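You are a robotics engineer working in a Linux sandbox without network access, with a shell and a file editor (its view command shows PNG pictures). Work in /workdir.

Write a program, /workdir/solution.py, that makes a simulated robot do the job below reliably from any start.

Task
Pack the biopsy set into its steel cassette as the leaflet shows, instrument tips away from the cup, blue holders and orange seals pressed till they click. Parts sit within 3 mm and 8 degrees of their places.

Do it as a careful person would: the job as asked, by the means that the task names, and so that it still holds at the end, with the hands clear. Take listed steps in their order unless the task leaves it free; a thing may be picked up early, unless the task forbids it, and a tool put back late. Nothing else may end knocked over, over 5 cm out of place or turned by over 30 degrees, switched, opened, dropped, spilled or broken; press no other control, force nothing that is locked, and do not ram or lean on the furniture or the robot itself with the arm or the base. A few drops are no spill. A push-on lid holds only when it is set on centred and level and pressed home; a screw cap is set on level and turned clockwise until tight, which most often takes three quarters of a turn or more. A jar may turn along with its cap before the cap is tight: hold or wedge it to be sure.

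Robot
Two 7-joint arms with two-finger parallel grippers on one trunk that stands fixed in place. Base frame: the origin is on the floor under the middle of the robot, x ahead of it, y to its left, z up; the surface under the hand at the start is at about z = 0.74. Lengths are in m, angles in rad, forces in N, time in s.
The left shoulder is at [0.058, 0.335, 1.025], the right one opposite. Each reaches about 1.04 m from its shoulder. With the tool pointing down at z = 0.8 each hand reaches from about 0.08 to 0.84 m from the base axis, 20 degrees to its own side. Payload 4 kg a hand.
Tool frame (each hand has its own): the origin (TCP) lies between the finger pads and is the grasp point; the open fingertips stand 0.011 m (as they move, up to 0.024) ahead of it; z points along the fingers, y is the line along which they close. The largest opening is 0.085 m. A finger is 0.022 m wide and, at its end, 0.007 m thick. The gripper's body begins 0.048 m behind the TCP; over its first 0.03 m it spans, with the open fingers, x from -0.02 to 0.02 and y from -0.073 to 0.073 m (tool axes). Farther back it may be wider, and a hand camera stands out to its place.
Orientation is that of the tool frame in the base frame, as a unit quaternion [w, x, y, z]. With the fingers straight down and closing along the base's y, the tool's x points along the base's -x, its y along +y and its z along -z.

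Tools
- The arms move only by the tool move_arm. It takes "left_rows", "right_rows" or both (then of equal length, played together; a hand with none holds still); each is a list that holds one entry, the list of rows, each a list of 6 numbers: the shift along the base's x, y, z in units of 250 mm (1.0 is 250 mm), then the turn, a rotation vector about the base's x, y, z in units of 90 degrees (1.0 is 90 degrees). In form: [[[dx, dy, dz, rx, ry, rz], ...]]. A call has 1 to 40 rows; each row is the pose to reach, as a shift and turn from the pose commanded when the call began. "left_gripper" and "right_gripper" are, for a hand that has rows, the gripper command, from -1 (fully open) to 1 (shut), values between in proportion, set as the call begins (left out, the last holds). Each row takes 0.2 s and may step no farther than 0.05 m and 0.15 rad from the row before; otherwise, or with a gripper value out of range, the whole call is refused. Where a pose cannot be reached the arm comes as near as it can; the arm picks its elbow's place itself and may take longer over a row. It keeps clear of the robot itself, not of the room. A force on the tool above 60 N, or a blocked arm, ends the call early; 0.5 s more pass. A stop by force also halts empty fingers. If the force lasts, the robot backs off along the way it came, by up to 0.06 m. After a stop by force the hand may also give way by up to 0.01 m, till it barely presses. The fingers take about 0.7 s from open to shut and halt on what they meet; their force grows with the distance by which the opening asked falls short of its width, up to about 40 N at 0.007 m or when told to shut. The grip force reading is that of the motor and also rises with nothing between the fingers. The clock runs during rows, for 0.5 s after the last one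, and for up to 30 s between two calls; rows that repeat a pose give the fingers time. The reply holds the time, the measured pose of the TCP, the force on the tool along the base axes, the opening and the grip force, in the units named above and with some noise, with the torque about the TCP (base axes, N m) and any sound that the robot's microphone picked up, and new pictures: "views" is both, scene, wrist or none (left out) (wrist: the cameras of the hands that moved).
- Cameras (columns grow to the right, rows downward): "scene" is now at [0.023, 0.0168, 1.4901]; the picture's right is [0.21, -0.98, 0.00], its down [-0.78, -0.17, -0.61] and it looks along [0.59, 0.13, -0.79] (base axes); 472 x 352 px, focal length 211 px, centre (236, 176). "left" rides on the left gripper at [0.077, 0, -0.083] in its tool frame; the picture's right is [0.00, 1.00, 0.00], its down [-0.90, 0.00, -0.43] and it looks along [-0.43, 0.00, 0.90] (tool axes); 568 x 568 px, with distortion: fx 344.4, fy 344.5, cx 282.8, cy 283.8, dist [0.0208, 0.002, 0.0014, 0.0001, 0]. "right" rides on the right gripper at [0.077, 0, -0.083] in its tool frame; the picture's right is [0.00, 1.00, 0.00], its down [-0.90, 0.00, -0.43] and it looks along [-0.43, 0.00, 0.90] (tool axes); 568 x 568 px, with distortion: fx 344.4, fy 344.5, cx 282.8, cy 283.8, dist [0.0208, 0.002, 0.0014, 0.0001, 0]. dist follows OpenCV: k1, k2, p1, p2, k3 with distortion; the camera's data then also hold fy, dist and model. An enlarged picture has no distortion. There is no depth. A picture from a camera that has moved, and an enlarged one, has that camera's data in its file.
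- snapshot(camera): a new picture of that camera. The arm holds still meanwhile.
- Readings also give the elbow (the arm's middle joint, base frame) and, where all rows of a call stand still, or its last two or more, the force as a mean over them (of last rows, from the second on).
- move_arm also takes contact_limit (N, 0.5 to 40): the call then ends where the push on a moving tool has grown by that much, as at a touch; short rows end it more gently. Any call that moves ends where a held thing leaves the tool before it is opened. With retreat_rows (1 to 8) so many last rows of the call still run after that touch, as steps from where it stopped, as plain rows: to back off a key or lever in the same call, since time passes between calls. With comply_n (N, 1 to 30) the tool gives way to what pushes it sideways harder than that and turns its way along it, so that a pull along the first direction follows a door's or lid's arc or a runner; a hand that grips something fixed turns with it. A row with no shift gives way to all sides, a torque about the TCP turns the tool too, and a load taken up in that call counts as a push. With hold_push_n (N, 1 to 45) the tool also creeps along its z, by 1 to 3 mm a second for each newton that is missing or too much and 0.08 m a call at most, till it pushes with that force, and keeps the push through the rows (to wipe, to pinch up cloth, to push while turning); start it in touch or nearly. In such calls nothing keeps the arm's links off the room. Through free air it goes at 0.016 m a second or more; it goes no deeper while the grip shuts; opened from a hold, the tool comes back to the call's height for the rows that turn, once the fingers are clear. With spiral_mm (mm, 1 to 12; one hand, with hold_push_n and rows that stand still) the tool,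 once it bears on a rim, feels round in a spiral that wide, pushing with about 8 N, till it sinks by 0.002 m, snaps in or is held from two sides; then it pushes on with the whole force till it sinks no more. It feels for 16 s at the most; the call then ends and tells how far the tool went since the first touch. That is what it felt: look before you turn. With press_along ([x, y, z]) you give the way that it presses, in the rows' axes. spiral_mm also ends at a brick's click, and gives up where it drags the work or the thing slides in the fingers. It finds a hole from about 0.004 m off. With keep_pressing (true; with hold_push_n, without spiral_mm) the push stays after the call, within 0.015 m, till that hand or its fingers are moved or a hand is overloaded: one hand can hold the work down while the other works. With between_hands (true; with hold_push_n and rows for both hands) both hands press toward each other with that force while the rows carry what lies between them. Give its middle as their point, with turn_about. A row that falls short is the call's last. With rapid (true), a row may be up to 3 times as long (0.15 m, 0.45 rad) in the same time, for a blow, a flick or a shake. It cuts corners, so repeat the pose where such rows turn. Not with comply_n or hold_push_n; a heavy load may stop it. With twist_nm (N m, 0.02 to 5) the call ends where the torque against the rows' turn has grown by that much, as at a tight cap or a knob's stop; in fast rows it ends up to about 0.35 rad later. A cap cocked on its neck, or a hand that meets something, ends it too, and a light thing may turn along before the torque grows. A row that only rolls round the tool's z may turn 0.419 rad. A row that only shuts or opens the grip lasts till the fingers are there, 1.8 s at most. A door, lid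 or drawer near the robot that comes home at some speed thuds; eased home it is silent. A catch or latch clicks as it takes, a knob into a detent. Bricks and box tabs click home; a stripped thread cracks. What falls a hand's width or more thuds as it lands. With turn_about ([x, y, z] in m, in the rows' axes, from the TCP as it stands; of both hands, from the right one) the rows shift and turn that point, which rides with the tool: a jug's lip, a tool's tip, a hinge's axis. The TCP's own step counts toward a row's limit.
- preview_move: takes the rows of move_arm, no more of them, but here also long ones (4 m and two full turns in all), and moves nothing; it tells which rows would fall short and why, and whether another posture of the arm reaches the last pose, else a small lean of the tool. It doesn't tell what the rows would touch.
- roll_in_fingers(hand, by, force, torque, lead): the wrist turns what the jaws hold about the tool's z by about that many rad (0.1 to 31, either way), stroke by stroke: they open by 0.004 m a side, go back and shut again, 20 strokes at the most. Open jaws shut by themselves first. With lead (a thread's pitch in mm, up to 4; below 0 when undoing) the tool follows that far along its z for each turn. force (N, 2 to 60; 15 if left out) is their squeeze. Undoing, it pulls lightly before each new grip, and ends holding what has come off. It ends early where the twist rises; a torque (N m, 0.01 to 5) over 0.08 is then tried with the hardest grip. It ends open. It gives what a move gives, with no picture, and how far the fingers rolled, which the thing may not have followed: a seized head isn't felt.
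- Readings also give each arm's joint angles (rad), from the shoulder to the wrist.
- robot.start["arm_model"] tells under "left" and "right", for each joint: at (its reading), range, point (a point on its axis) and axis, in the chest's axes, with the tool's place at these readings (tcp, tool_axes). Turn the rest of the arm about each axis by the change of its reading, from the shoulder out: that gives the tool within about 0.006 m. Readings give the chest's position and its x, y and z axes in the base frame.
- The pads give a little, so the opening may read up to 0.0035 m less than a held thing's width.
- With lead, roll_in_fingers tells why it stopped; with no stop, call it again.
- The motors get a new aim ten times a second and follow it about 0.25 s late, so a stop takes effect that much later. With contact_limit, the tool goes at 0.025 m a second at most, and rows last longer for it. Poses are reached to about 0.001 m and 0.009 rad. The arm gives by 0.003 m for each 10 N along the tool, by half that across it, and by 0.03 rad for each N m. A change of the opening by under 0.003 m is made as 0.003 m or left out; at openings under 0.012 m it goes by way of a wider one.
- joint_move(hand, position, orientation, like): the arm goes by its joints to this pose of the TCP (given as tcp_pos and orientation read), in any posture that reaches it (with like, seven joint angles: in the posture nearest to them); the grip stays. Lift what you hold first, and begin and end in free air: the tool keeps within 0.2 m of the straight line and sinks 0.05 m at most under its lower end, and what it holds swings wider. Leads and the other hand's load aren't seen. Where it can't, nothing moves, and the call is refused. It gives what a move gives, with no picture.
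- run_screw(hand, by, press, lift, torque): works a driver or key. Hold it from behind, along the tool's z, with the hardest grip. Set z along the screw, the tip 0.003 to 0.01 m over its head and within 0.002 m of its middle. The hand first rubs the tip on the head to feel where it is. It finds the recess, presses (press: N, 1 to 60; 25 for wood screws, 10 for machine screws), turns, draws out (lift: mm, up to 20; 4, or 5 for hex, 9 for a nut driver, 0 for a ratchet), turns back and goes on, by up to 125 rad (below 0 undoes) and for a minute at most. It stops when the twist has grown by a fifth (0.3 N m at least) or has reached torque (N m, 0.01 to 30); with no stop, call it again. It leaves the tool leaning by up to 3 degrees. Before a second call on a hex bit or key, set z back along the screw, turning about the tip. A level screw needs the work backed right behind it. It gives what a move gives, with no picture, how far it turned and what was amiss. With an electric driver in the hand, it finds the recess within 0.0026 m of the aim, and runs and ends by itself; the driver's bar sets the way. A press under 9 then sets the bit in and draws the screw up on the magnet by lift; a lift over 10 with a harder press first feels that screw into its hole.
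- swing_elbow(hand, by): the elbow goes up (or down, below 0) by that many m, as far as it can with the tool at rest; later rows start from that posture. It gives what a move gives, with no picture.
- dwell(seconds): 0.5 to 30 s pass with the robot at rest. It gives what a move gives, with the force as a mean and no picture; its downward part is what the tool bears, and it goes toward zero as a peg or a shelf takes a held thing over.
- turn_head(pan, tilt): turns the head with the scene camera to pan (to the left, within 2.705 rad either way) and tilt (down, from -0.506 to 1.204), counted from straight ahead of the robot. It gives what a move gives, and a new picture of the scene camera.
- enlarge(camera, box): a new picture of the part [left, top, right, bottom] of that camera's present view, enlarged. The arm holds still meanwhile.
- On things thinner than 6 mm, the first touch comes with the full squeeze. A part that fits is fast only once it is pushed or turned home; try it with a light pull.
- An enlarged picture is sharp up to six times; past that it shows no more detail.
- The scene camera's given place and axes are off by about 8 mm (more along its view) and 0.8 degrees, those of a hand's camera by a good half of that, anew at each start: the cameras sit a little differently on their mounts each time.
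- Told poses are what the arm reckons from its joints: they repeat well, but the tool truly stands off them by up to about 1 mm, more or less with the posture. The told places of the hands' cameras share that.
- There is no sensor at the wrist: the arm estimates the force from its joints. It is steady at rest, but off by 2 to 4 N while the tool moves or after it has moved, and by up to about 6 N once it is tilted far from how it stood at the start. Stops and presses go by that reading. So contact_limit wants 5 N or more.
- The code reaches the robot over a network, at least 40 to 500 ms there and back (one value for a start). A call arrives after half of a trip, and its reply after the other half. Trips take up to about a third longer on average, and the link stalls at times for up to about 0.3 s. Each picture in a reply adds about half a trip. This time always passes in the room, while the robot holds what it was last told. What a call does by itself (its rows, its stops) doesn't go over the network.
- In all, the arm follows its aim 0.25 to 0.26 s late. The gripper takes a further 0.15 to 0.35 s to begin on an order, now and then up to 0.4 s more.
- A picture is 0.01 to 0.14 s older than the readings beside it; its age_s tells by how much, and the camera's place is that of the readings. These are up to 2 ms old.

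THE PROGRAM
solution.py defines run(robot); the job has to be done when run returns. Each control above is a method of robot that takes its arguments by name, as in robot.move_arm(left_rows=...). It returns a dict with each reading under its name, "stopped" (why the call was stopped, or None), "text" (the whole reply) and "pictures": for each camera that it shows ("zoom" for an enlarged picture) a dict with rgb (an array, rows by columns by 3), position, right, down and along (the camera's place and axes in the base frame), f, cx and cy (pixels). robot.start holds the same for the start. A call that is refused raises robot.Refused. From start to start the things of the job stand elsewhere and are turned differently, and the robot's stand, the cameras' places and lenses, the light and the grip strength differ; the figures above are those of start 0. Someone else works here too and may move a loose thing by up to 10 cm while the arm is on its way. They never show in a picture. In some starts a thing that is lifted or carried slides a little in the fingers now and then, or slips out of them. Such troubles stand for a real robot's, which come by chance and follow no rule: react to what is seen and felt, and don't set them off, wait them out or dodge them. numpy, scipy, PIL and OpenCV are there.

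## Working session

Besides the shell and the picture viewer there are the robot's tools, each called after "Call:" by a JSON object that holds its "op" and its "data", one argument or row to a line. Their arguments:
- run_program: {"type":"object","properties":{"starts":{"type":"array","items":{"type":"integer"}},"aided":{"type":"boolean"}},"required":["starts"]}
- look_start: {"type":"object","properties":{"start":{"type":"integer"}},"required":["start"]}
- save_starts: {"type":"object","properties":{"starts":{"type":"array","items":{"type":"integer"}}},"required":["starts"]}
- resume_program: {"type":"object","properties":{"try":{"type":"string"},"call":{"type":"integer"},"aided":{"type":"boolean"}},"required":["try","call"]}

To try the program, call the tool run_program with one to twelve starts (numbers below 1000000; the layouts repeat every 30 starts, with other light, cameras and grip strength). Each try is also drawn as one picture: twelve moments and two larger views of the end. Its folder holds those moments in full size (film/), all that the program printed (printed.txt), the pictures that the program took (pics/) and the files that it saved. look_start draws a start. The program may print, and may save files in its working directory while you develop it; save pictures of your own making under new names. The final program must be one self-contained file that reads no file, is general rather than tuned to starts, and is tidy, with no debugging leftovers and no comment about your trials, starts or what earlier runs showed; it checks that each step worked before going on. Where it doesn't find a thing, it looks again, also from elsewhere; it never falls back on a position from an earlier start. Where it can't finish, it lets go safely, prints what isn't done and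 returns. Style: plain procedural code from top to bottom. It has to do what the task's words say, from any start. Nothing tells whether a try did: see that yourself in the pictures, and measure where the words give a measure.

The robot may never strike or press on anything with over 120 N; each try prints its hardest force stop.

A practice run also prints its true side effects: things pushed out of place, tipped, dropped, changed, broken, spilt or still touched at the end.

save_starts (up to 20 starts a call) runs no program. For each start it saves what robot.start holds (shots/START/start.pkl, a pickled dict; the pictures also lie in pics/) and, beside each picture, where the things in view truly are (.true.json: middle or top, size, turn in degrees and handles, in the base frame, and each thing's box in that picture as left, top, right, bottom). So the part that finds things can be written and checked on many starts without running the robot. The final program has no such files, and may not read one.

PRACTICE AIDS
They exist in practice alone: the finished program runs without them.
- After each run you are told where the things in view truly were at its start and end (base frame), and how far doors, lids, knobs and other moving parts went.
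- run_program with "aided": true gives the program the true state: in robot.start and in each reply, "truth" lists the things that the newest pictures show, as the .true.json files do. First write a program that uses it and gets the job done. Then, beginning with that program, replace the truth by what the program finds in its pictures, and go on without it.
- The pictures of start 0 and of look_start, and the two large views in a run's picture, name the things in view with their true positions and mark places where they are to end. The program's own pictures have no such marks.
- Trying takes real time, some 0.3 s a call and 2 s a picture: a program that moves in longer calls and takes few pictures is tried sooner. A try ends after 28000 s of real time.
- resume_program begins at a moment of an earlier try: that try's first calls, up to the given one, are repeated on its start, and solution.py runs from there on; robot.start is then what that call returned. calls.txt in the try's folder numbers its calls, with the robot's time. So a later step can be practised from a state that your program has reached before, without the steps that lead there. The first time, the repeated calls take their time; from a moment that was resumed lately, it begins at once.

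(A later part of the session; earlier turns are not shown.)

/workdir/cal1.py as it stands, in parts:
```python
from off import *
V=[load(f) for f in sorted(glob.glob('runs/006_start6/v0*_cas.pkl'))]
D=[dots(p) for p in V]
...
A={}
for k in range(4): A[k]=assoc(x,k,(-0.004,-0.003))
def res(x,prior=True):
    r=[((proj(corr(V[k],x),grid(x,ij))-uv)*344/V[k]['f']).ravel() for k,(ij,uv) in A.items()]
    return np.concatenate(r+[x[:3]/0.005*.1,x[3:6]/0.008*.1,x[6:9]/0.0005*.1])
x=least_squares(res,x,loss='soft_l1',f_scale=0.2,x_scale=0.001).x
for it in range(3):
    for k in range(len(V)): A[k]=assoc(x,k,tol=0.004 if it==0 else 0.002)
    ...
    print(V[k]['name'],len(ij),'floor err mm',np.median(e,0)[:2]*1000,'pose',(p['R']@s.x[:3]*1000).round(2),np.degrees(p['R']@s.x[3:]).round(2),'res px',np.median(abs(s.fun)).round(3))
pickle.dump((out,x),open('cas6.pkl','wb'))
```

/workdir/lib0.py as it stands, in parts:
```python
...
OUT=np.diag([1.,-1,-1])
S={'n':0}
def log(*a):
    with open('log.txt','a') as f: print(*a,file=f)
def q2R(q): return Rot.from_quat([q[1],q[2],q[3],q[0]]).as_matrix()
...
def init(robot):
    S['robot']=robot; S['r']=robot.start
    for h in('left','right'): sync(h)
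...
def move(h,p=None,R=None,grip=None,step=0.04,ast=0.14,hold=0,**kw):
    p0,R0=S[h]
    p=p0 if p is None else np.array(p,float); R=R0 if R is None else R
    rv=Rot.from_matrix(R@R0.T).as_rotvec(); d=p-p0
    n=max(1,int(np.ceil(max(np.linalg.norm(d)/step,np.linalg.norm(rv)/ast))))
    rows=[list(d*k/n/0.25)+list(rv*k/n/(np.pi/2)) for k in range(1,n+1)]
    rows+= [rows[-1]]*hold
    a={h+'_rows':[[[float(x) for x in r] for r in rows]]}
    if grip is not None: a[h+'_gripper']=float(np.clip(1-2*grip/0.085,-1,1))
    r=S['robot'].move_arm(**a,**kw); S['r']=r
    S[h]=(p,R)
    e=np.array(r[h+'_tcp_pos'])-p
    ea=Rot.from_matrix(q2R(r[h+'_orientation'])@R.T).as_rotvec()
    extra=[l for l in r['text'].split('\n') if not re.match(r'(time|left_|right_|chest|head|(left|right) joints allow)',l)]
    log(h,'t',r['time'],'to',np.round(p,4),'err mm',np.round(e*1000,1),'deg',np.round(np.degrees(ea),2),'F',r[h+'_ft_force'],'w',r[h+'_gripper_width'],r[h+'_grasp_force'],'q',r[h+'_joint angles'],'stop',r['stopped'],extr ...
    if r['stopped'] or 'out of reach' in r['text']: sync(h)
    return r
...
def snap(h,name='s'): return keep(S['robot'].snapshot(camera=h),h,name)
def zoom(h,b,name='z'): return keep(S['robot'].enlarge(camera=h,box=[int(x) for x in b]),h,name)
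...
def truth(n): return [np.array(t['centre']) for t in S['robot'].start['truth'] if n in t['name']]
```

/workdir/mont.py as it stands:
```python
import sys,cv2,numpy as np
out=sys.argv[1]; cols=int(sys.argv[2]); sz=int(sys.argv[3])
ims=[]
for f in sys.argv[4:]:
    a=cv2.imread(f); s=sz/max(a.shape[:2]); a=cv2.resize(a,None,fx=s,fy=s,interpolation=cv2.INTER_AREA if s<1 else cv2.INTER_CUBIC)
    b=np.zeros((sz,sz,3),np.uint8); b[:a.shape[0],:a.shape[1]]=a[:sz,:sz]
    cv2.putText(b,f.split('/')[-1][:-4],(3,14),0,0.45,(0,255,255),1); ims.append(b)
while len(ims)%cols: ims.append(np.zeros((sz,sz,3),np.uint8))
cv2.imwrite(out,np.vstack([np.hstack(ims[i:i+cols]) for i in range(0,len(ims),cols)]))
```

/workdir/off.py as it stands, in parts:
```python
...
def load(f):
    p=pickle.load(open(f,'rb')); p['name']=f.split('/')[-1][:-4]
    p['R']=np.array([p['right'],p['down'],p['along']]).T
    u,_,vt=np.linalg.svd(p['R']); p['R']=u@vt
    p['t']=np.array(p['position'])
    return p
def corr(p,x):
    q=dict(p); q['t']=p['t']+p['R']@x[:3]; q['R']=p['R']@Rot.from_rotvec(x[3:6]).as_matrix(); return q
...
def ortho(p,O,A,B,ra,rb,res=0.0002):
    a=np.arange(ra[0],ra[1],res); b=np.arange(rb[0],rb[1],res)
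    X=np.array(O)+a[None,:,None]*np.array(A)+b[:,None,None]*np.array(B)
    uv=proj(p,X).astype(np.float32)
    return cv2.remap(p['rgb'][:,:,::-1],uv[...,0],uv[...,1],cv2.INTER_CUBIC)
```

```bash
cd /workdir && d=runs/007_start6; head -4 $d/log.txt | sed "s/'truth': .*//" | cut -c1-900; grep -c reach $d/log.txt; grep reach $d/log.txt | tail -n +2| cut -c1-60,150-400; tail -10 $d/log.txt | cut -c1-220; python3 mont.py m.png 6 320 $d/v01*g $d/v02*g $d/v03[0-3]*g; python3 mont.py m2.png 4 480 $d/v*grip.png
```

```text
{'stopped': None, 'text': 'right hand would fall short: row 2 (row 2: joint 6, 7 at its end (1 is at the shoulder); short by 0.002 m and 1.152 rad; another posture of the arm reaches the last pose)', 'right hand would fall short': 'row 2 (row 2: joint 6, 7 at its end (1 is at the shoulder); short by 0.002 m and 1.152 rad; another posture of the arm reaches the last pose)', 
{'stopped': None, 'text': 'every row is in reach', 'every row is in reach': '', 
JM 6.8 [0.4199, 0.4501, 1.05] [-0.148, 0.18, 0.213, 1.649, -0.038, 1.321, 0.372] []
JM 14.8 [0.4503, -0.3003, 1.0499] [-0.002, 0.213, -0.091, 1.606, 0.019, 1.328, -0.091] []
7
{'stopped': None, 'text': 'every row is in reach', 'every roze': [0.123, 0.014, 0.014], 'yaw': 180.0, 'tilt': 15, 'foot_top_z': [0.756, 0.773]}, {'name': 'blunt obturator', 'centre': [0.468, 0.172, 0.765], 'size': [0.123, 0.014, 0.014], 'yaw': 180.0, 'tilt': 15, 'foot_top_z': [0.756, 0.773]}, {'name': 'tissue 
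right t 82.8 to [ 0.765  -0.221   0.8831] err mm [-15.5  -0..03, 0.007, 1.841, -0.154] stop None ['right hand out of reach, approached as far as the arm can: row 5 (row 5: joint 4 at its end (1 is at the shoulder); short by 0.016 m and 0.122 rad)']
right t 84.4 to [ 0.716  -0.1407  0.8661] err mm [ 29.7 -77.2, 0.059, 0.002, 1.833, -0.096] stop None ['right hand out of reach, approached as far as the arm can: row 1 (row 1: joint 4 at its end (1 is at the shoulder); short by 0.004 m and 0.07 rad)']
right t 91.8 to [ 0.7098 -0.355   0.8524] err mm [-15.4  -0.106, 0.01, 1.972, 0.04] stop None ['right hand out of reach, approached as far as the arm can: row 7 (row 7: joint 4 at its end (1 is at the shoulder); short by 0.016 m and 0.14 rad)']
right t 99.5 to [ 0.3081 -0.371   0.861 ] err mm [55.9 13.3 532, -0.017, 0.099, 0.389] stop None ['right hand out of reach, approached as far as the arm can: row 11 (row 11: joint 4 at its end (1 is at the shoulder); short by 0.005 m and 0.017 rad)']
right t 113.8 to [ 0.6528 -0.469   0.8454] err mm [-2.9  0.5.161, 0.079, 2.021, 0.211] stop None ['right hand out of reach, approached as far as the arm can: row 7 (row 7: joint 6 at its end (1 is at the shoulder); short by 0.003 m and 0.035 rad)']
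left t 136.2 to [0.42 0.1  0.92] err mm [-0.5 -0.8 -0.9] deg [ 0.08 -0.08 -0.  ] F [1.2, 0.0, -0.6] w 0.0851 0.1 q [0.363, 0.438, -0.288, 1.759, 0.148, 0.965, 0.862] stop None []
right t 139.8 to [ 0.42 -0.12  0.95] err mm [ 0.1 -0.5 -0.7] deg [ 0.19  0.21 -0.15] F [1.0, -0.7, 0.5] w 0.0851 0.0 q [-0.049, 0.688, 0.244, 2.133, -1.293, 1.459, -0.295] stop None []
left t 141.9 to [0.42 0.1  0.92] err mm [-0.1  0.3 -0.3] deg [-0.08 -0.08  0.16] F [0.7, 0.3, -1.1] w 0.0851 0.1 q [0.358, 0.435, -0.288, 1.763, 0.145, 0.963, 0.866] stop None []
left t 144.8 to [0.42 0.1  0.92] err mm [-0.1  0.3 -0.3] deg [-0.08 -0.08  0.16] F [0.7, 0.3, -0.9] w 0.0403 0.0 q [0.358, 0.435, -0.288, 1.763, 0.145, 0.963, 0.866] stop None []
left t 147.8 to [0.42 0.1  0.92] err mm [-0.1  0.3 -0.3] deg [-0.08 -0.08  0.16] F [0.7, 0.4, -1.0] w 0.0232 0.0 q [0.358, 0.435, -0.288, 1.763, 0.145, 0.963, 0.866] stop None []
left t 150.6 to [0.42 0.1  0.92] err mm [-0.1  0.3 -0.3] deg [-0.08 -0.08  0.16] F [0.6, 0.2, -1.0] w 0.0125 0.1 q [0.358, 0.435, -0.288, 1.763, 0.145, 0.963, 0.866] stop None []
left t 153.4 to [0.42 0.1  0.92] err mm [-0.1  0.3 -0.3] deg [-0.08 -0.08  0.16] F [0.7, 0.0, -1.0] w 0.0 29.6 q [0.358, 0.435, -0.288, 1.763, 0.145, 0.963, 0.866] stop None []
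left t 157.1 to [0.42 0.12 0.92] err mm [ 0.3 -0.2  0.6] deg [-0.11  0.    0.23] F [0.7, -0.1, -0.7] w 0.0 30.4 q [0.581, 0.393, 0.08, 1.801, -0.04, 0.948, -0.487] stop None []
left t 160.6 to [0.42 0.12 0.92] err mm [-0.2  0.1  0. ] deg [-0.16  0.    0.16] F [1.0, -0.2, -1.3] w 0.0 30.2 q [0.871, 0.412, 0.478, 1.817, -0.229, 0.965, -1.871] stop None []
left t 163.7 to [0.42 0.12 0.92] err mm [ 0.1  0.1 -0.1] deg [-0.08 -0.08  0.16] F [1.2, -0.3, -1.9] w 0.0201 0.0 q [0.869, 0.414, 0.476, 1.813, -0.229, 0.969, -1.869] stop None []
```

View /workdir/m.png

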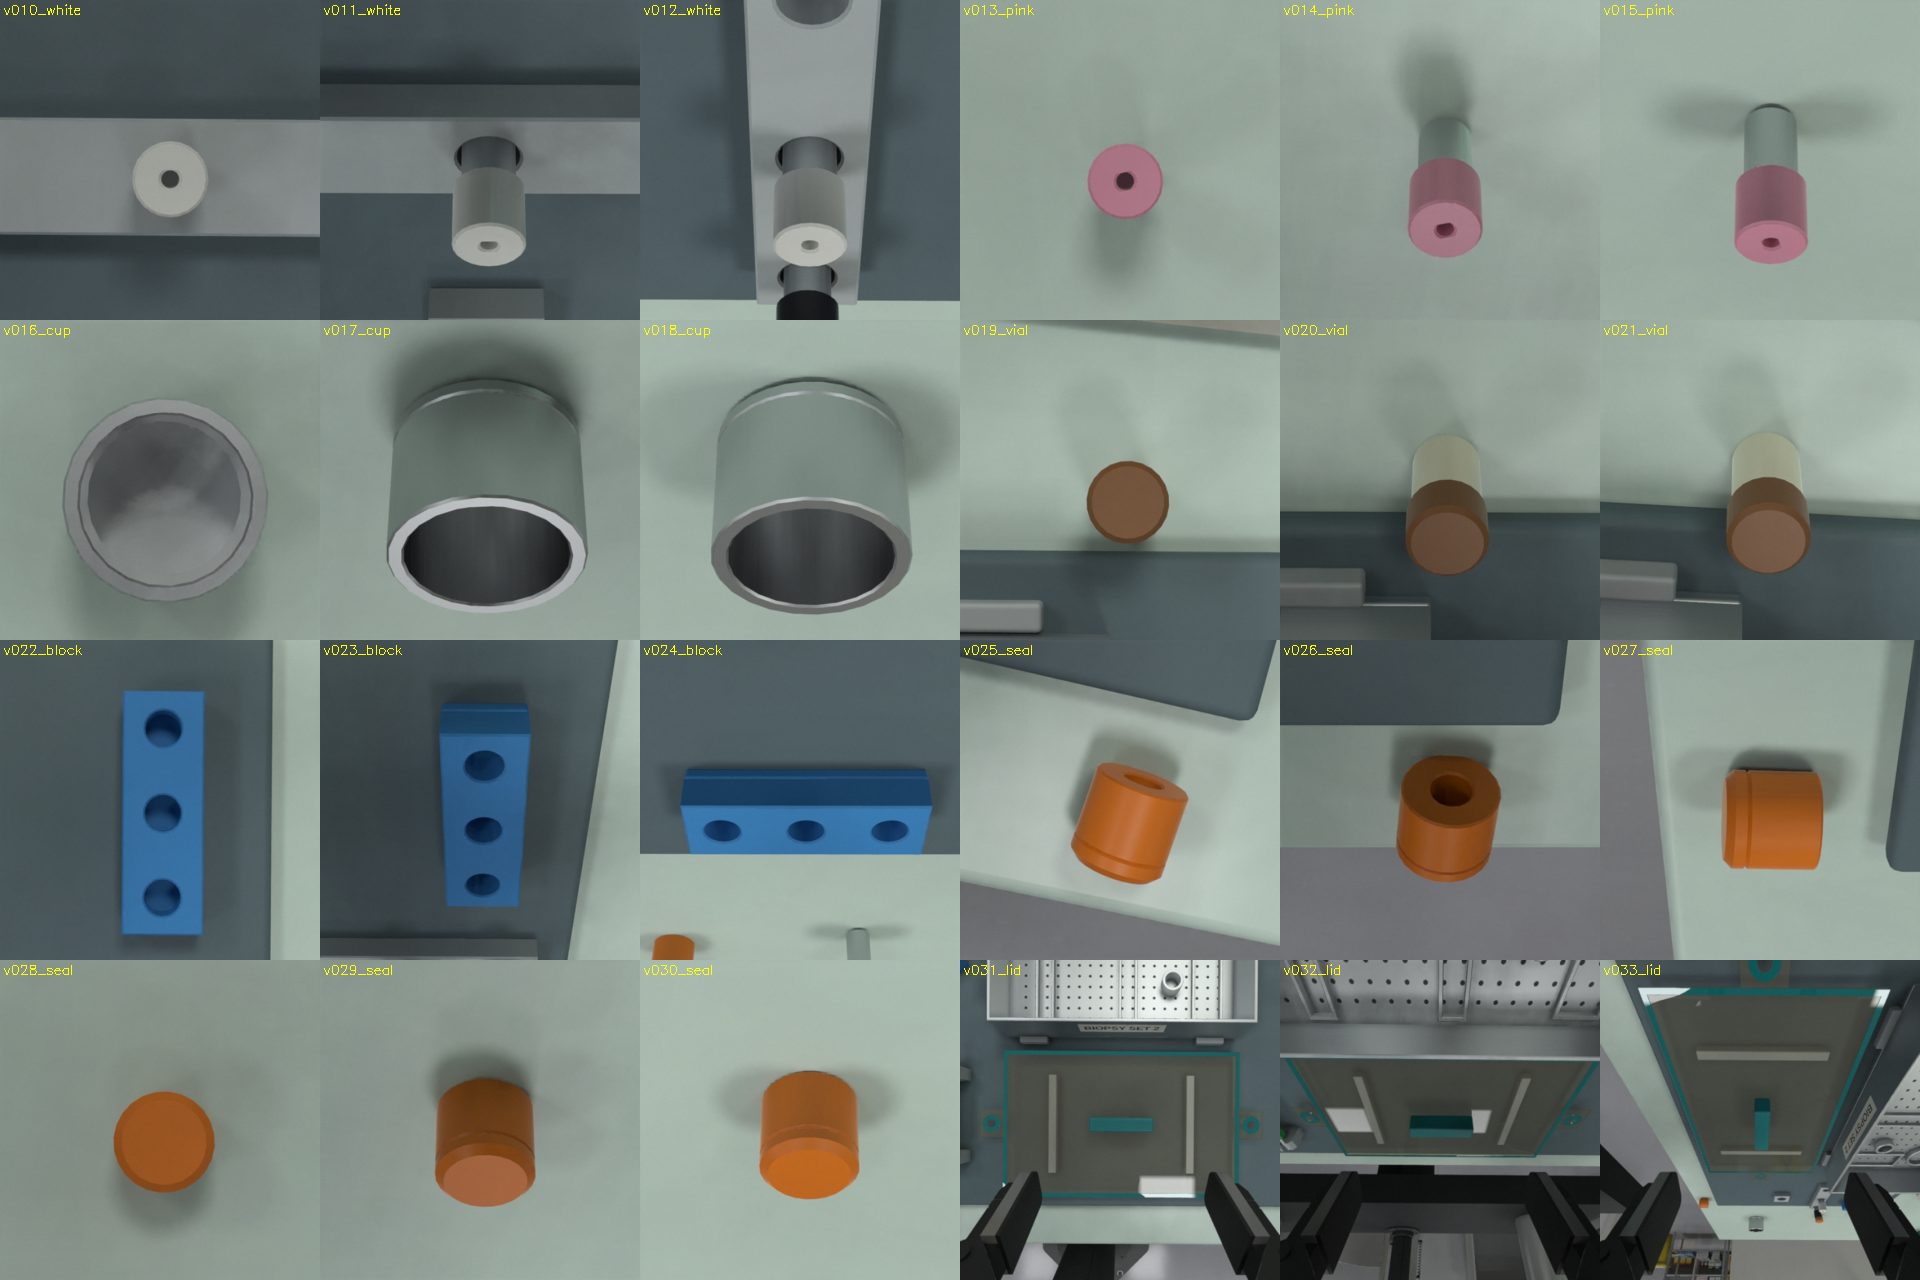

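View /workdir/m2.png

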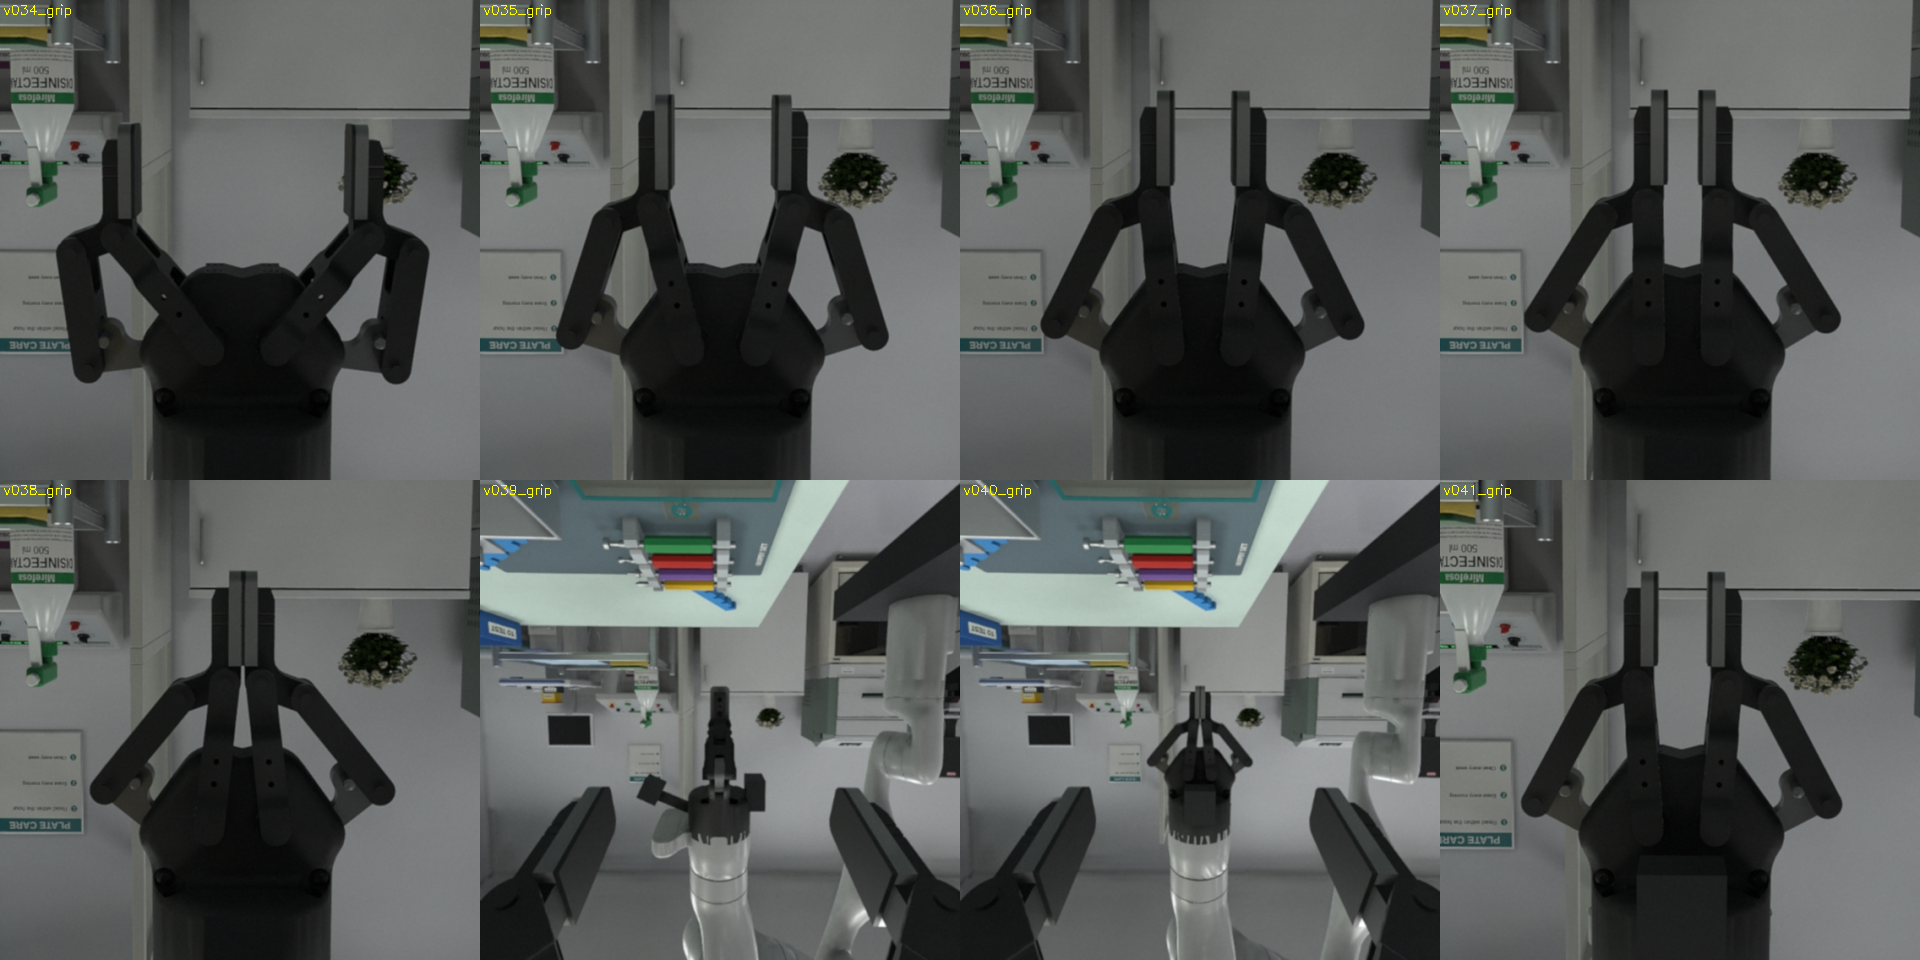

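```bash
cd /workdir && sed -i 's#runs/006_start6#runs/007_start6#; s/for k in range(4): A/for k in range(1): A/' cal1.py && sed -i 's/x\[6:9\]\/0.0005\*.1\])/x[6:9]\/0.0005*.1,(x[10:]-0.0112)*PW])/; s/^A={}/A={}; PW=1e5/; s/^for it in range(3):/for it in range(4):\n    PW=1e5 if it<2 else 0/' cal1.py && python3 cal1.py
```

```text
[-3.878  -2.4755  4.5647 -0.0614  4.3924 -5.5825 -0.5035 -0.1655  0.7181  0.7071 11.0155 11.0115] 0.06927595840586401
[-3.8795 -2.4743  4.5641 -0.0587  4.3942 -5.5952 -0.5042 -0.1652  0.7168  0.7189 11.0155 11.0114] 0.06853797527652478
[-3.8701 -2.4706  4.5955 -0.0513  4.37   -5.6034 -0.5024 -0.1674  0.7267  0.7249 11.0124 11.0097] 0.0695611112404092
[-3.8701 -2.4706  4.5955 -0.0513  4.37   -5.6034 -0.5024 -0.1674  0.7267  0.7249 11.0124 11.0097] 0.0695611112404092
v001_cas 177 floor err mm [-0.0251 -0.0163] pose [ 0.04 -0.31 -0.01] [0.07 0.   0.  ] res px 0.024
v002_cas 173 floor err mm [-0.1244 -0.0024] pose [ 0.14 -0.22  0.13] [ 0.03  0.   -0.01] res px 0.021
v003_cas 110 floor err mm [-0.0296  0.0833] pose [ 0.02 -0.37 -0.12] [ 0.08  0.   -0.01] res px 0.022
v004_cas 105 floor err mm [0.0813 0.0015] pose [-0.06 -0.38  0.1 ] [ 0.1  -0.   -0.03] res px 0.019
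v005_cas 175 floor err mm [-0.0472  0.0232] pose [-0.61  0.19 -0.06] [-0.05 -0.13 -0.  ] res px 0.025
v006_cas 119 floor err mm [ 0.1917 -0.0765] pose [-0.55  0.25 -0.11] [-0.05 -0.1   0.  ] res px 0.023
v007_cas 175 floor err mm [-0.0356  0.1613] pose [ 0.05 -0.22 -0.09] [0.02 0.01 0.01] res px 0.025
v008_cas 174 floor err mm [-0.0265 -0.0428] pose [-0.1  -0.73 -0.09] [ 0.17 -0.03 -0.01] res px 0.03
v009_cas 176 floor err mm [ 0.0248 -0.1395] pose [-0.03 -0.85 -0.13] [ 0.17 -0.    0.  ] res px 0.029
```

```bash
cd /workdir && cat > meas1.py <<'E'
from off import *
out,x=pickle.load(open('cas6.pkl','rb'))
V=list(out.values())
C=np.array([0.615,-0.1,0.751])+x[6:9]
Rc=Rot.from_rotvec([0,0,x[9]]).as_matrix(); A=-Rc[:,1]; B=-Rc[:,0]
def edge(im):
    g=cv2.GaussianBlur(im.mean(2).astype(np.float32),(0,0),1.5)
    return np.sqrt(np.hypot(cv2.Sobel(g,cv2.CV_32F,1,0),cv2.Sobel(g,cv2.CV_32F,0,1)))
def sweep(name,xr,yr,hs,views=(0,2,3,4,5,6,7,8)):
    sc=[]
    for h in hs:
        E=[]
        for k in views:
            im=ortho(V[k],C+[0,0,h/1000],A,B,(-yr[1]/1000,-yr[0]/1000),(-xr[1]/1000,-xr[0]/1000))
            if (im.sum(2)==0).mean()>0.02: continue
            e=edge(im); E.append((e-e.mean())/e.std())
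        n=len(E); sc.append(((np.mean(E,0)**2).mean()*n-1)/(n-1))
    sc=np.array(sc); pk=[i for i in range(1,len(sc)-1) if sc[i]>sc[i-1] and sc[i]>sc[i+1]]
    print(name,[(float(hs[i]),round(float(sc[i]),2)) for i in pk])
sweep('slotB',(-40,40),(-16,3),np.arange(1,10,0.25))
sweep('slotA',(-40,40),(70,90),np.arange(1,10,0.25))
sweep('block',(-60,15),(-108,-74),np.arange(1,10,0.25))
sweep('cupring',(18,62),(-100,-55),np.arange(1,14,0.25))
sweep('vialring',(-35,-10),(-65,-40),np.arange(1,20,0.25))
sweep('rim',(60,80),(-80,80),np.arange(30,46,0.25))
sweep('ear',(-16,16),(-145,-118),np.arange(25,44,0.25))
sweep('pin',(-5,5),(-135,-123),np.arange(40,56,0.25))
E
python3 meas1.py
```

```text
slotB [(4.0, 0.59)]
slotA [(3.75, 0.54)]
block []
cupring []
vialring [(9.25, 0.44), (18.5, 0.15), (19.25, 0.15)]
rim [(35.5, 0.66)]
ear [(27.0, 0.14), (30.25, 0.27)]
pin [(41.0, 0.3), (42.0, 0.3), (42.75, 0.31), (49.25, 0.84)]/workdir/meas1.py:17: RuntimeWarning: invalid value encountered in scalar divide
  n=len(E); sc.append(((np.mean(E,0)**2).mean()*n-1)/(n-1))
/workdir/meas1.py:17: RuntimeWarning: divide by zero encountered in scalar divide
  n=len(E); sc.append(((np.mean(E,0)**2).mean()*n-1)/(n-1))
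```

```bash
cd /workdir && cat >> off.py <<'E'
def gridim(im,ra,rb,res,step=10,sa=1,sb=1):
    im=im.copy()
    for v in range(int(np.ceil(ra[0]*1000)),int(ra[1]*1000)+1):
        u=int(round((v/1000-ra[0])/res))
        cv2.line(im,(u,0),(u,12 if v%5==0 else 5),(0,0,255),1)
        if v%step==0:
            cv2.putText(im,str(sa*v),(u+2,24),0,0.4,(0,0,255),1); im[::4,min(u,im.shape[1]-1)]=(0,0,255)
    for v in range(int(np.ceil(rb[0]*1000)),int(rb[1]*1000)+1):
        u=int(round((v/1000-rb[0])/res))
        cv2.line(im,(0,u),(12 if v%5==0 else 5,u),(0,0,255),1)
        if v%step==0:
            cv2.putText(im,str(sb*v),(14,u-2),0,0.4,(0,0,255),1); im[min(u,im.shape[0]-1),::4]=(0,0,255)
    return im
def prof(views,P0,d,rng,along,ar,res=0.00005):
    ims=[ortho(v,P0,d,along,rng,ar,res).astype(float).mean(2) for v in views]
    ims=[i.mean(0) for i in ims if (i==0).mean()<0.01]
    return np.arange(rng[0],rng[1],res)*1000,np.array(ims)
def edges(s,P,n=6):
    from scipy.ndimage import gaussian_filter1d
    g=np.median(abs(gaussian_filter1d(P,2,axis=1,order=1)),0)
    pk=[i for i in range(1,len(g)-1) if g[i]>g[i-1] and g[i]>=g[i+1]]
    pk=sorted(sorted(pk,key=lambda i:-g[i])[:n])
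    return [(round(float(s[i]),2),round(float(g[i]),1)) for i in pk]
E
cat > meas2.py <<'E'
exec(open('meas1.py').read().split("sweep('slotB'")[0])
sweep('block',(-60,15),(-108,-74),np.arange(1,10,0.25),(0,2,5,6,7))
sweep('cupring',(18,62),(-100,-55),np.arange(1,14,0.25),(0,2,5,6,7))
def avg(h,ra,rb,ks,res):
    ims=[ortho(V[k],C+[0,0,h],A,B,ra,rb,res).astype(float) for k in ks]
    w=[(i.sum(2,keepdims=True)>0)*1. for i in ims]
    return gridim(np.clip(sum(ims)/np.maximum(sum(w),1)*1.2,0,255).astype(np.uint8),ra,rb,res,sa=-1,sb=-1)
a=avg(0.004,(-0.01,0.12),(-0.075,0.075),[2],0.00015)
b=avg(0.004,(-0.12,0.01),(-0.075,0.075),[3],0.00015)
cv2.imwrite('m.png',np.hstack([b,a]))
X,Y=Rc[:,0],Rc[:,1]
print('slotA y',edges(*prof(V,C+[0,0,.004],Y,(0.06,0.09),X,(-0.04,0.04)),8))
print('slotB y',edges(*prof(V,C+[0,0,.004],Y,(-0.02,0.01),X,(-0.04,0.04)),8))
print('rim x',edges(*prof(V,C+[0,0,.0355],X,(0.06,0.08),Y,(-0.04,0.04)),3),edges(*prof(V,C+[0,0,.0355],X,(-0.08,-0.06),Y,(-0.04,0.04)),3))
print('rim y',edges(*prof(V,C+[0,0,.0355],Y,(0.105,0.125),X,(0.02,0.05)),3),edges(*prof(V,C+[0,0,.0355],Y,(-0.125,-0.105),X,(0.02,0.05)),3))
E
python3 meas2.py 2>&1 | grep -v Warn
```

```text
block []
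cupring [(5.25, 0.49)]
slotA y [(68.6, 1.4), (69.15, 2.6), (71.0, 1.9), (71.9, 1.6), (84.6, 1.3), (85.1, 2.5), (85.35, 2.4), (87.15, 2.3)]
slotB y [(-16.0, 2.1), (-15.75, 2.5), (-15.1, 3.2), (-14.85, 3.4), (-13.05, 3.8), (1.05, 3.5), (2.9, 3.0), (3.85, 1.6)]
rim x [(69.7, 0.9), (70.55, 4.6), (72.9, 6.6)] [(-72.95, 6.0), (-70.65, 2.6), (-69.8, 0.6)]
rim y [(114.85, 1.6), (115.7, 2.5), (117.9, 4.8)] [(-117.9, 5.9), (-115.7, 3.3), (-114.85, 1.4)]
```

View /workdir/m.png

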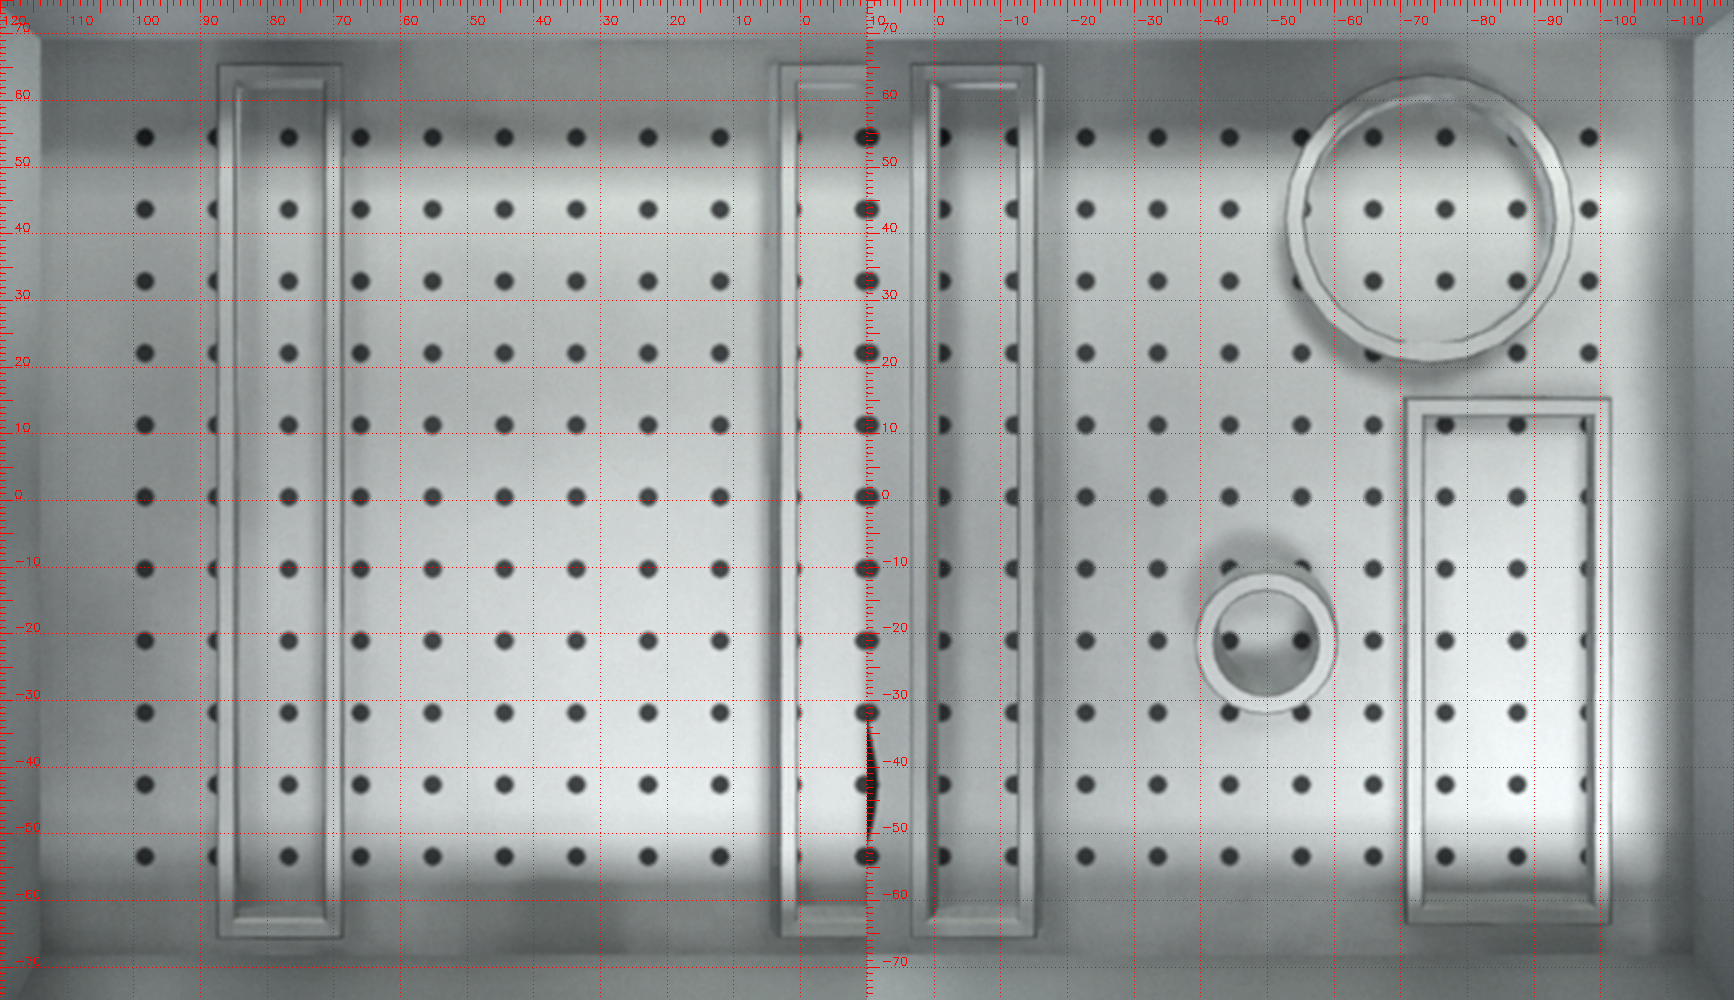

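```bash
cd /workdir && cat > meas3.py <<'E'
exec(open('meas1.py').read().split("sweep('slotB'")[0])
def circ(V,C0,h,c,rs,Rm=np.eye(3)):
    best=[]
    G=[]
    ra=(-0.026,0.026); res=0.0001
    for v in V:
        im=ortho(v,C0+Rm@[c[0]/1000,c[1]/1000,h/1000],Rm[:,0],Rm[:,1],ra,ra,res)
        if (im.sum(2)==0).mean()>0.3: continue
        g=cv2.GaussianBlur(im.mean(2).astype(np.float32),(0,0),2)
        G.append(np.sqrt(np.hypot(cv2.Sobel(g,cv2.CV_32F,1,0),cv2.Sobel(g,cv2.CV_32F,0,1))))
    G=np.median(G,0); a=np.linspace(0,2*np.pi,120,endpoint=False)
    for r in rs:
        b=max((G[np.round(260+dy+(r*10+dr)*np.sin(a)).astype(int),np.round(260+dx+(r*10+dr)*np.cos(a)).astype(int)].mean(),dx,dy,dr) for dx in range(-20,21) for dy in range(-20,21) for dr in range(-8,9,2))
        best.append((round(c[0]+b[1]/10,1),round(c[1]+b[2]/10,1),round(r+b[3]/10,1),round(float(b[0]),1)))
    return best
print('cup',circ(V,C,5.25,(42,-74),(18.7,21.5),Rc))
print('vial',circ(V,C,9.25,(-21,-50),(7.8,10.3),Rc))
print('pinR',circ(V,C,49.25,(0,-130),(2.5,),Rc),'pinL',circ(V,C,49.25,(0,130),(2.5,),Rc))
W={f.split('/')[-1][:4]:corr(load(f),x) for f in sorted(glob.glob('runs/007_start6/v0*.pkl'))}
ims=[]
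def side(v,c,ax,ra,rb,res):
    # vertical plane through c that faces the camera
    d=v['t']-c; d[2]=0; d/=np.linalg.norm(d); a=np.cross([0,0,1],d)
    return gridim(ortho(v,c,a,[0,0,-1],ra,rb,res),ra,rb,res,step=5,sb=-1)
for k,c in(('v015',[0.668,-0.459,0.74]),('v018',[0.443,-0.499,0.74]),('v020',[0.716,-0.221,0.74]),('v030',[0.588,-0.469,0.74])):
    ims.append(side(W[k],np.array(c),0,(-0.022,0.022),(-0.055,0.025),0.0001))
top=np.hstack(ims)
a=gridim(ortho(W['v031'],[0.452,-0.1,0.761],[0,-1,0],[-1,0,0],(-0.15,0.15),(-0.08,0.08),0.0003),(-0.15,0.15),(-0.08,0.08),0.0003,20,-1,-1)
b=gridim(ortho(W['v022'],[0.645,-0.355,0.763],[1,0,0],[0,-1,0],(-0.038,0.038),(-0.015,0.015),0.0001),(-0.038,0.038),(-0.015,0.015),0.0001)
c=gridim(ortho(W['v027'],[0.342,-0.371,0.749],[1,0,0],[0,-1,0],(-0.038,0.038),(-0.012,0.012),0.0001),(-0.038,0.038),(-0.012,0.012),0.0001,5)
bot=np.zeros((545,top.shape[1],3),np.uint8); bot[:a.shape[0],:a.shape[1]]=a; bot[:b.shape[0],1000:1000+b.shape[1]]=b[:,:760];bot[302:302+c.shape[0],1000:1000+c.shape[1]]=c[:,:760]
cv2.imwrite('m.png',np.vstack([top,bot]))
E
python3 meas3.py 2>&1 | grep -v Warn
```

```text
cup [(42.0, -74.2, 18.9, 6.0), (42.1, -74.1, 21.1, 6.4)]
vial [(-20.0, -50.0, 7.8, 7.7), (-20.0, -50.0, 9.9, 6.6)]
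pinR [(-0.1, -130.2, 2.1, 9.9)] pinL [(-0.2, 130.7, 2.1, 4.6)]
```

View /workdir/m.png

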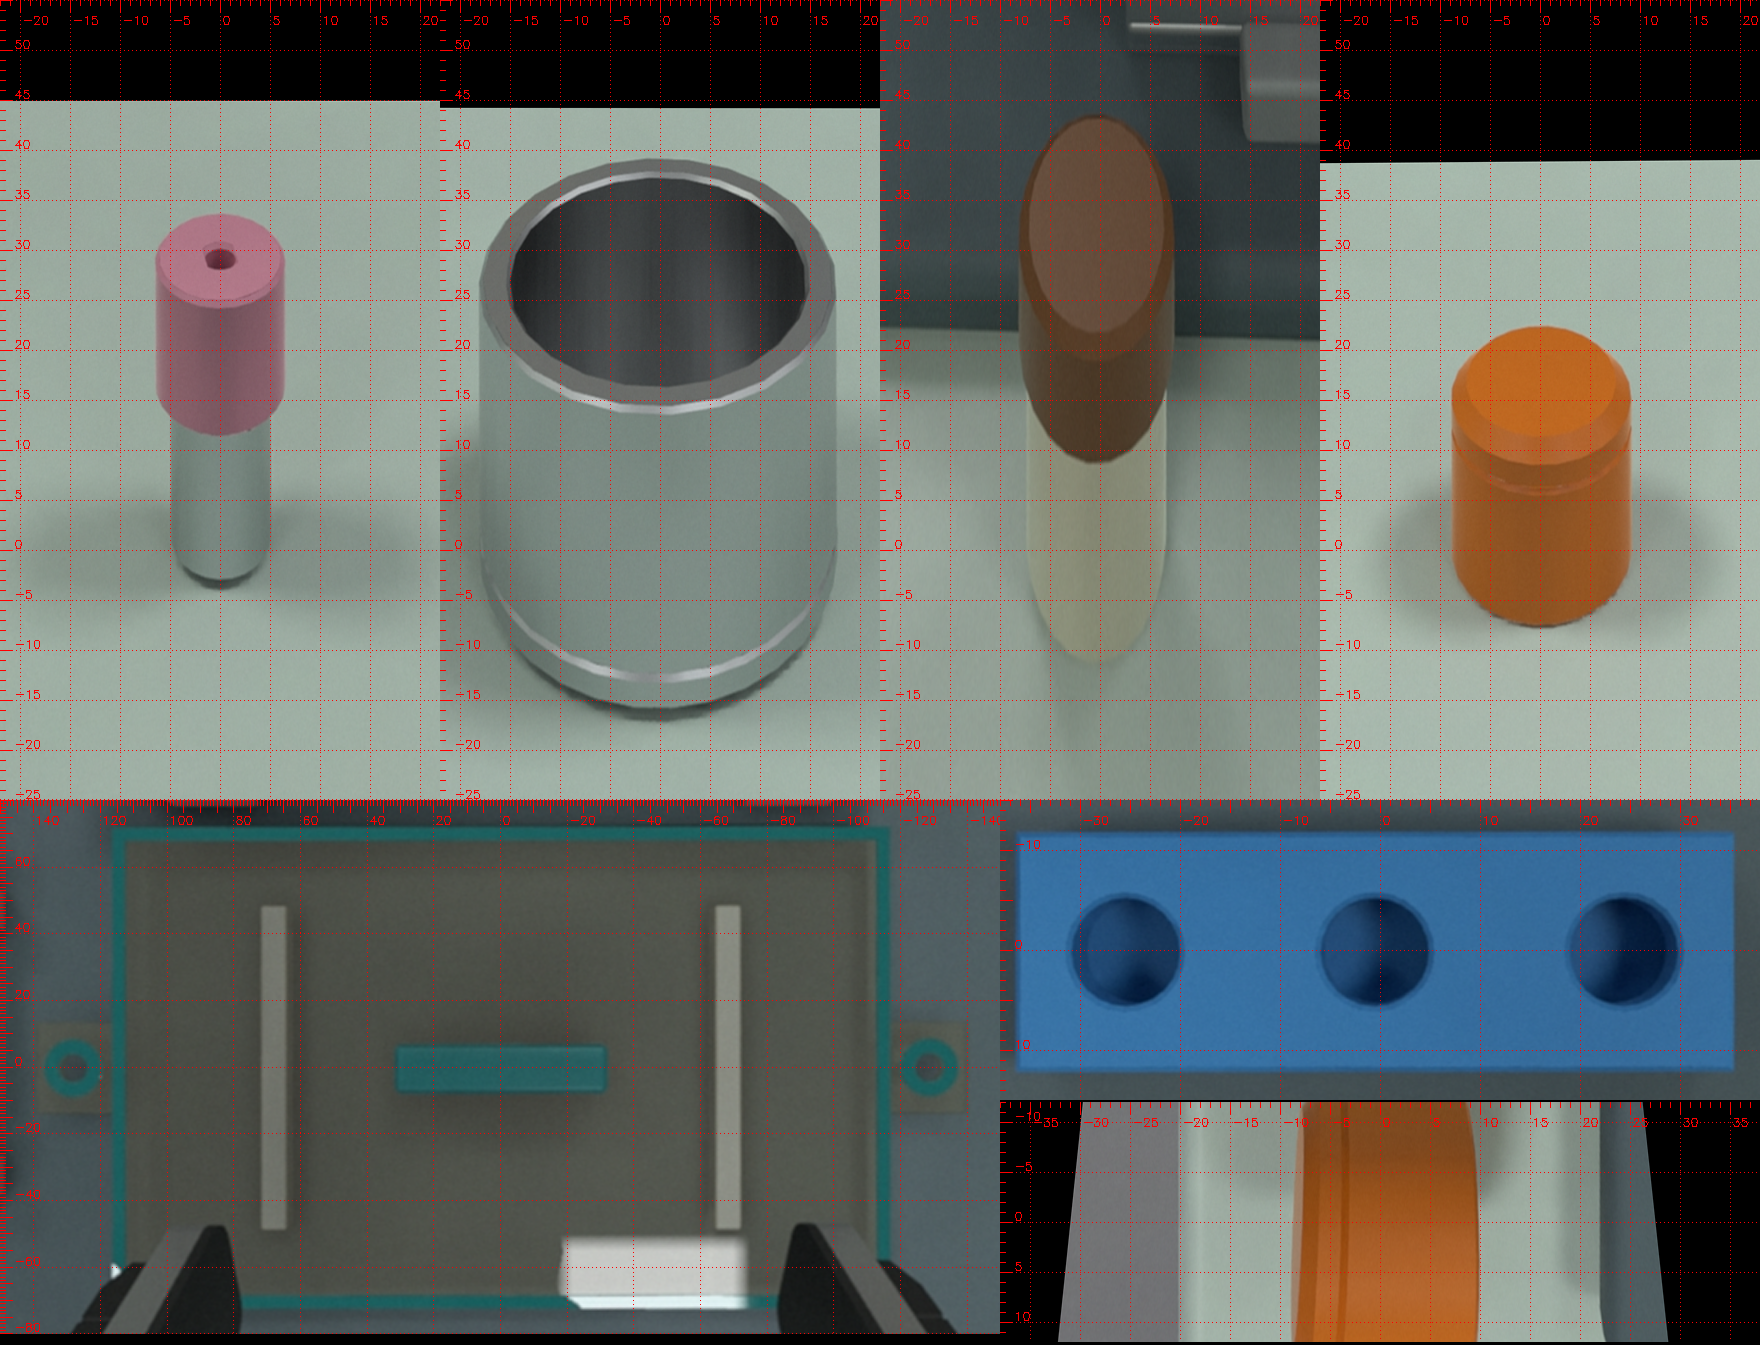

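```bash
cd /workdir && cat >> lib0.py <<'E'
def Q(R):
    q=Rot.from_matrix(R).as_quat(); return [float(q[3]),float(q[0]),float(q[1]),float(q[2])]
def jm(h,p,R,like=None):
    kw={'like':like} if like else {}
    r=S['robot'].joint_move(hand=h,position=[float(x) for x in p],orientation=Q(R),**kw); S['r']=r
    S[h]=(np.array(p),R)
def meas(h): r=S['r']; return np.array(r[h+'_tcp_pos']),q2R(r[h+'_orientation'])
def settle(h,p,R,n=4):
    for i in range(n):
        pm,Rm=meas(h); pc,Rc=S[h]
        e=np.array(p)-pm; ea=Rot.from_matrix(R@Rm.T)
        log('   settle',np.round(e*1000,1),np.round(np.degrees(ea.as_rotvec()),2))
        if np.linalg.norm(e)<0.00025 and ea.magnitude()<0.004: break
        move(h,pc+e,ea.as_matrix()@Rc,hold=1)
def tr(n):
    r=S['robot'].snapshot(camera='scene')
    log('TRUTH',[(t['name'],t['centre'],t['yaw'],t['tilt'],t['foot_top_z']) for t in r['truth'] if n in t['name']])
E
sed -i "s/,'q',r\[h+'_joint angles'\]//" lib0.py
cat > e.py <<'E'
def run(robot):
    init(robot)
    bx,by=truth('board')[0][:2]
    C=np.array([bx+0.08,by,0.752])
    jm('left',[0.42,0.45,1.05],OUT,[-0.1,0.2,0.2,1.6,0,1.3,0.3])
    jm('right',[0.45,-0.3,1.05],OUT,[0,0.3,0,1.6,0,1.3,0])
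    h='right'
    # fingertip length
    for w in(0.0,0.036,0.085):
        move(h,[0.45,-0.33,0.79],OUT,grip=w,hold=4)
        move(h,[0.45,-0.33,0.755],contact_limit=6,step=0.002)
        log(meas(h)[0]); S['r']=robot.dwell(seconds=1); log(meas(h)[0],S['r'][h+'_ft_force'])
        move(h,[0.45,-0.33,0.79])
    b=truth('block')[0]
    move(h,[b[0],b[1],0.83],OUT,grip=0.04)
    p=[b[0],b[1],0.748+0.006+0.024]
    move(h,p); settle(h,p,OUT)
    move(h,grip=0,hold=5)
    move(h,[b[0],b[1],0.84]); snap(h,'held'); zoom(h,[184,330,384,530],'held')
    g=C+[-0.024,-0.086,0.03]
    move(h,g+[0,0,0.06]); move(h,g+[0,0,0.008]); settle(h,g+[0,0,0.008],OUT); snap(h,'hover')
    for k in range(8,-16,-1):
        r=move(h,S[h][0]-[0,0,0.001],hold=2)
        if r['stopped'] or 'click' in r['text']: break
    snap(h,'in'); tr('block')
    move(h,S[h][0]+[0,0,0.002],hold=2)
    move(h,grip=0.034,hold=4); move(h,S[h][0]+[0,0,0.07]); snap(h,'after'); tr('block')
    for name,dx,off in(('white',-0.025,0),('black',0,0.001)):
        b=truth(name)[0]; b[:2]=np.round(b[:2]/0.005)*0.005
        move(h,[b[0],b[1],0.86],OUT,grip=0.025)
        p=[b[0],b[1],0.748+0.018+0.024]
        move(h,p); settle(h,p,OUT)
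        move(h,grip=0,hold=5)
        move(h,[b[0],b[1],0.86]); zoom(h,[234,320,334,420],'held')
        g=C+[-0.024+dx+off,-0.086,0.003+0.018+0.024]
        move(h,g+[0,0,0.06]); move(h,g+[0,0,0.016]); settle(h,g+[0,0,0.016],OUT); snap(h,'hover')
        for k in range(16,-8,-2):
            r=move(h,S[h][0]-[0,0,0.002],hold=2)
            if r['stopped'] or 'click' in r['text'] or abs(r[h+'_ft_force'][2])>12: break
        move(h,grip=0.022,hold=4); move(h,S[h][0]+[0,0,0.07]); snap(h,'after'); tr(name)
E
cat lib0.py e.py > solution.py
```

```text
(no output)
```

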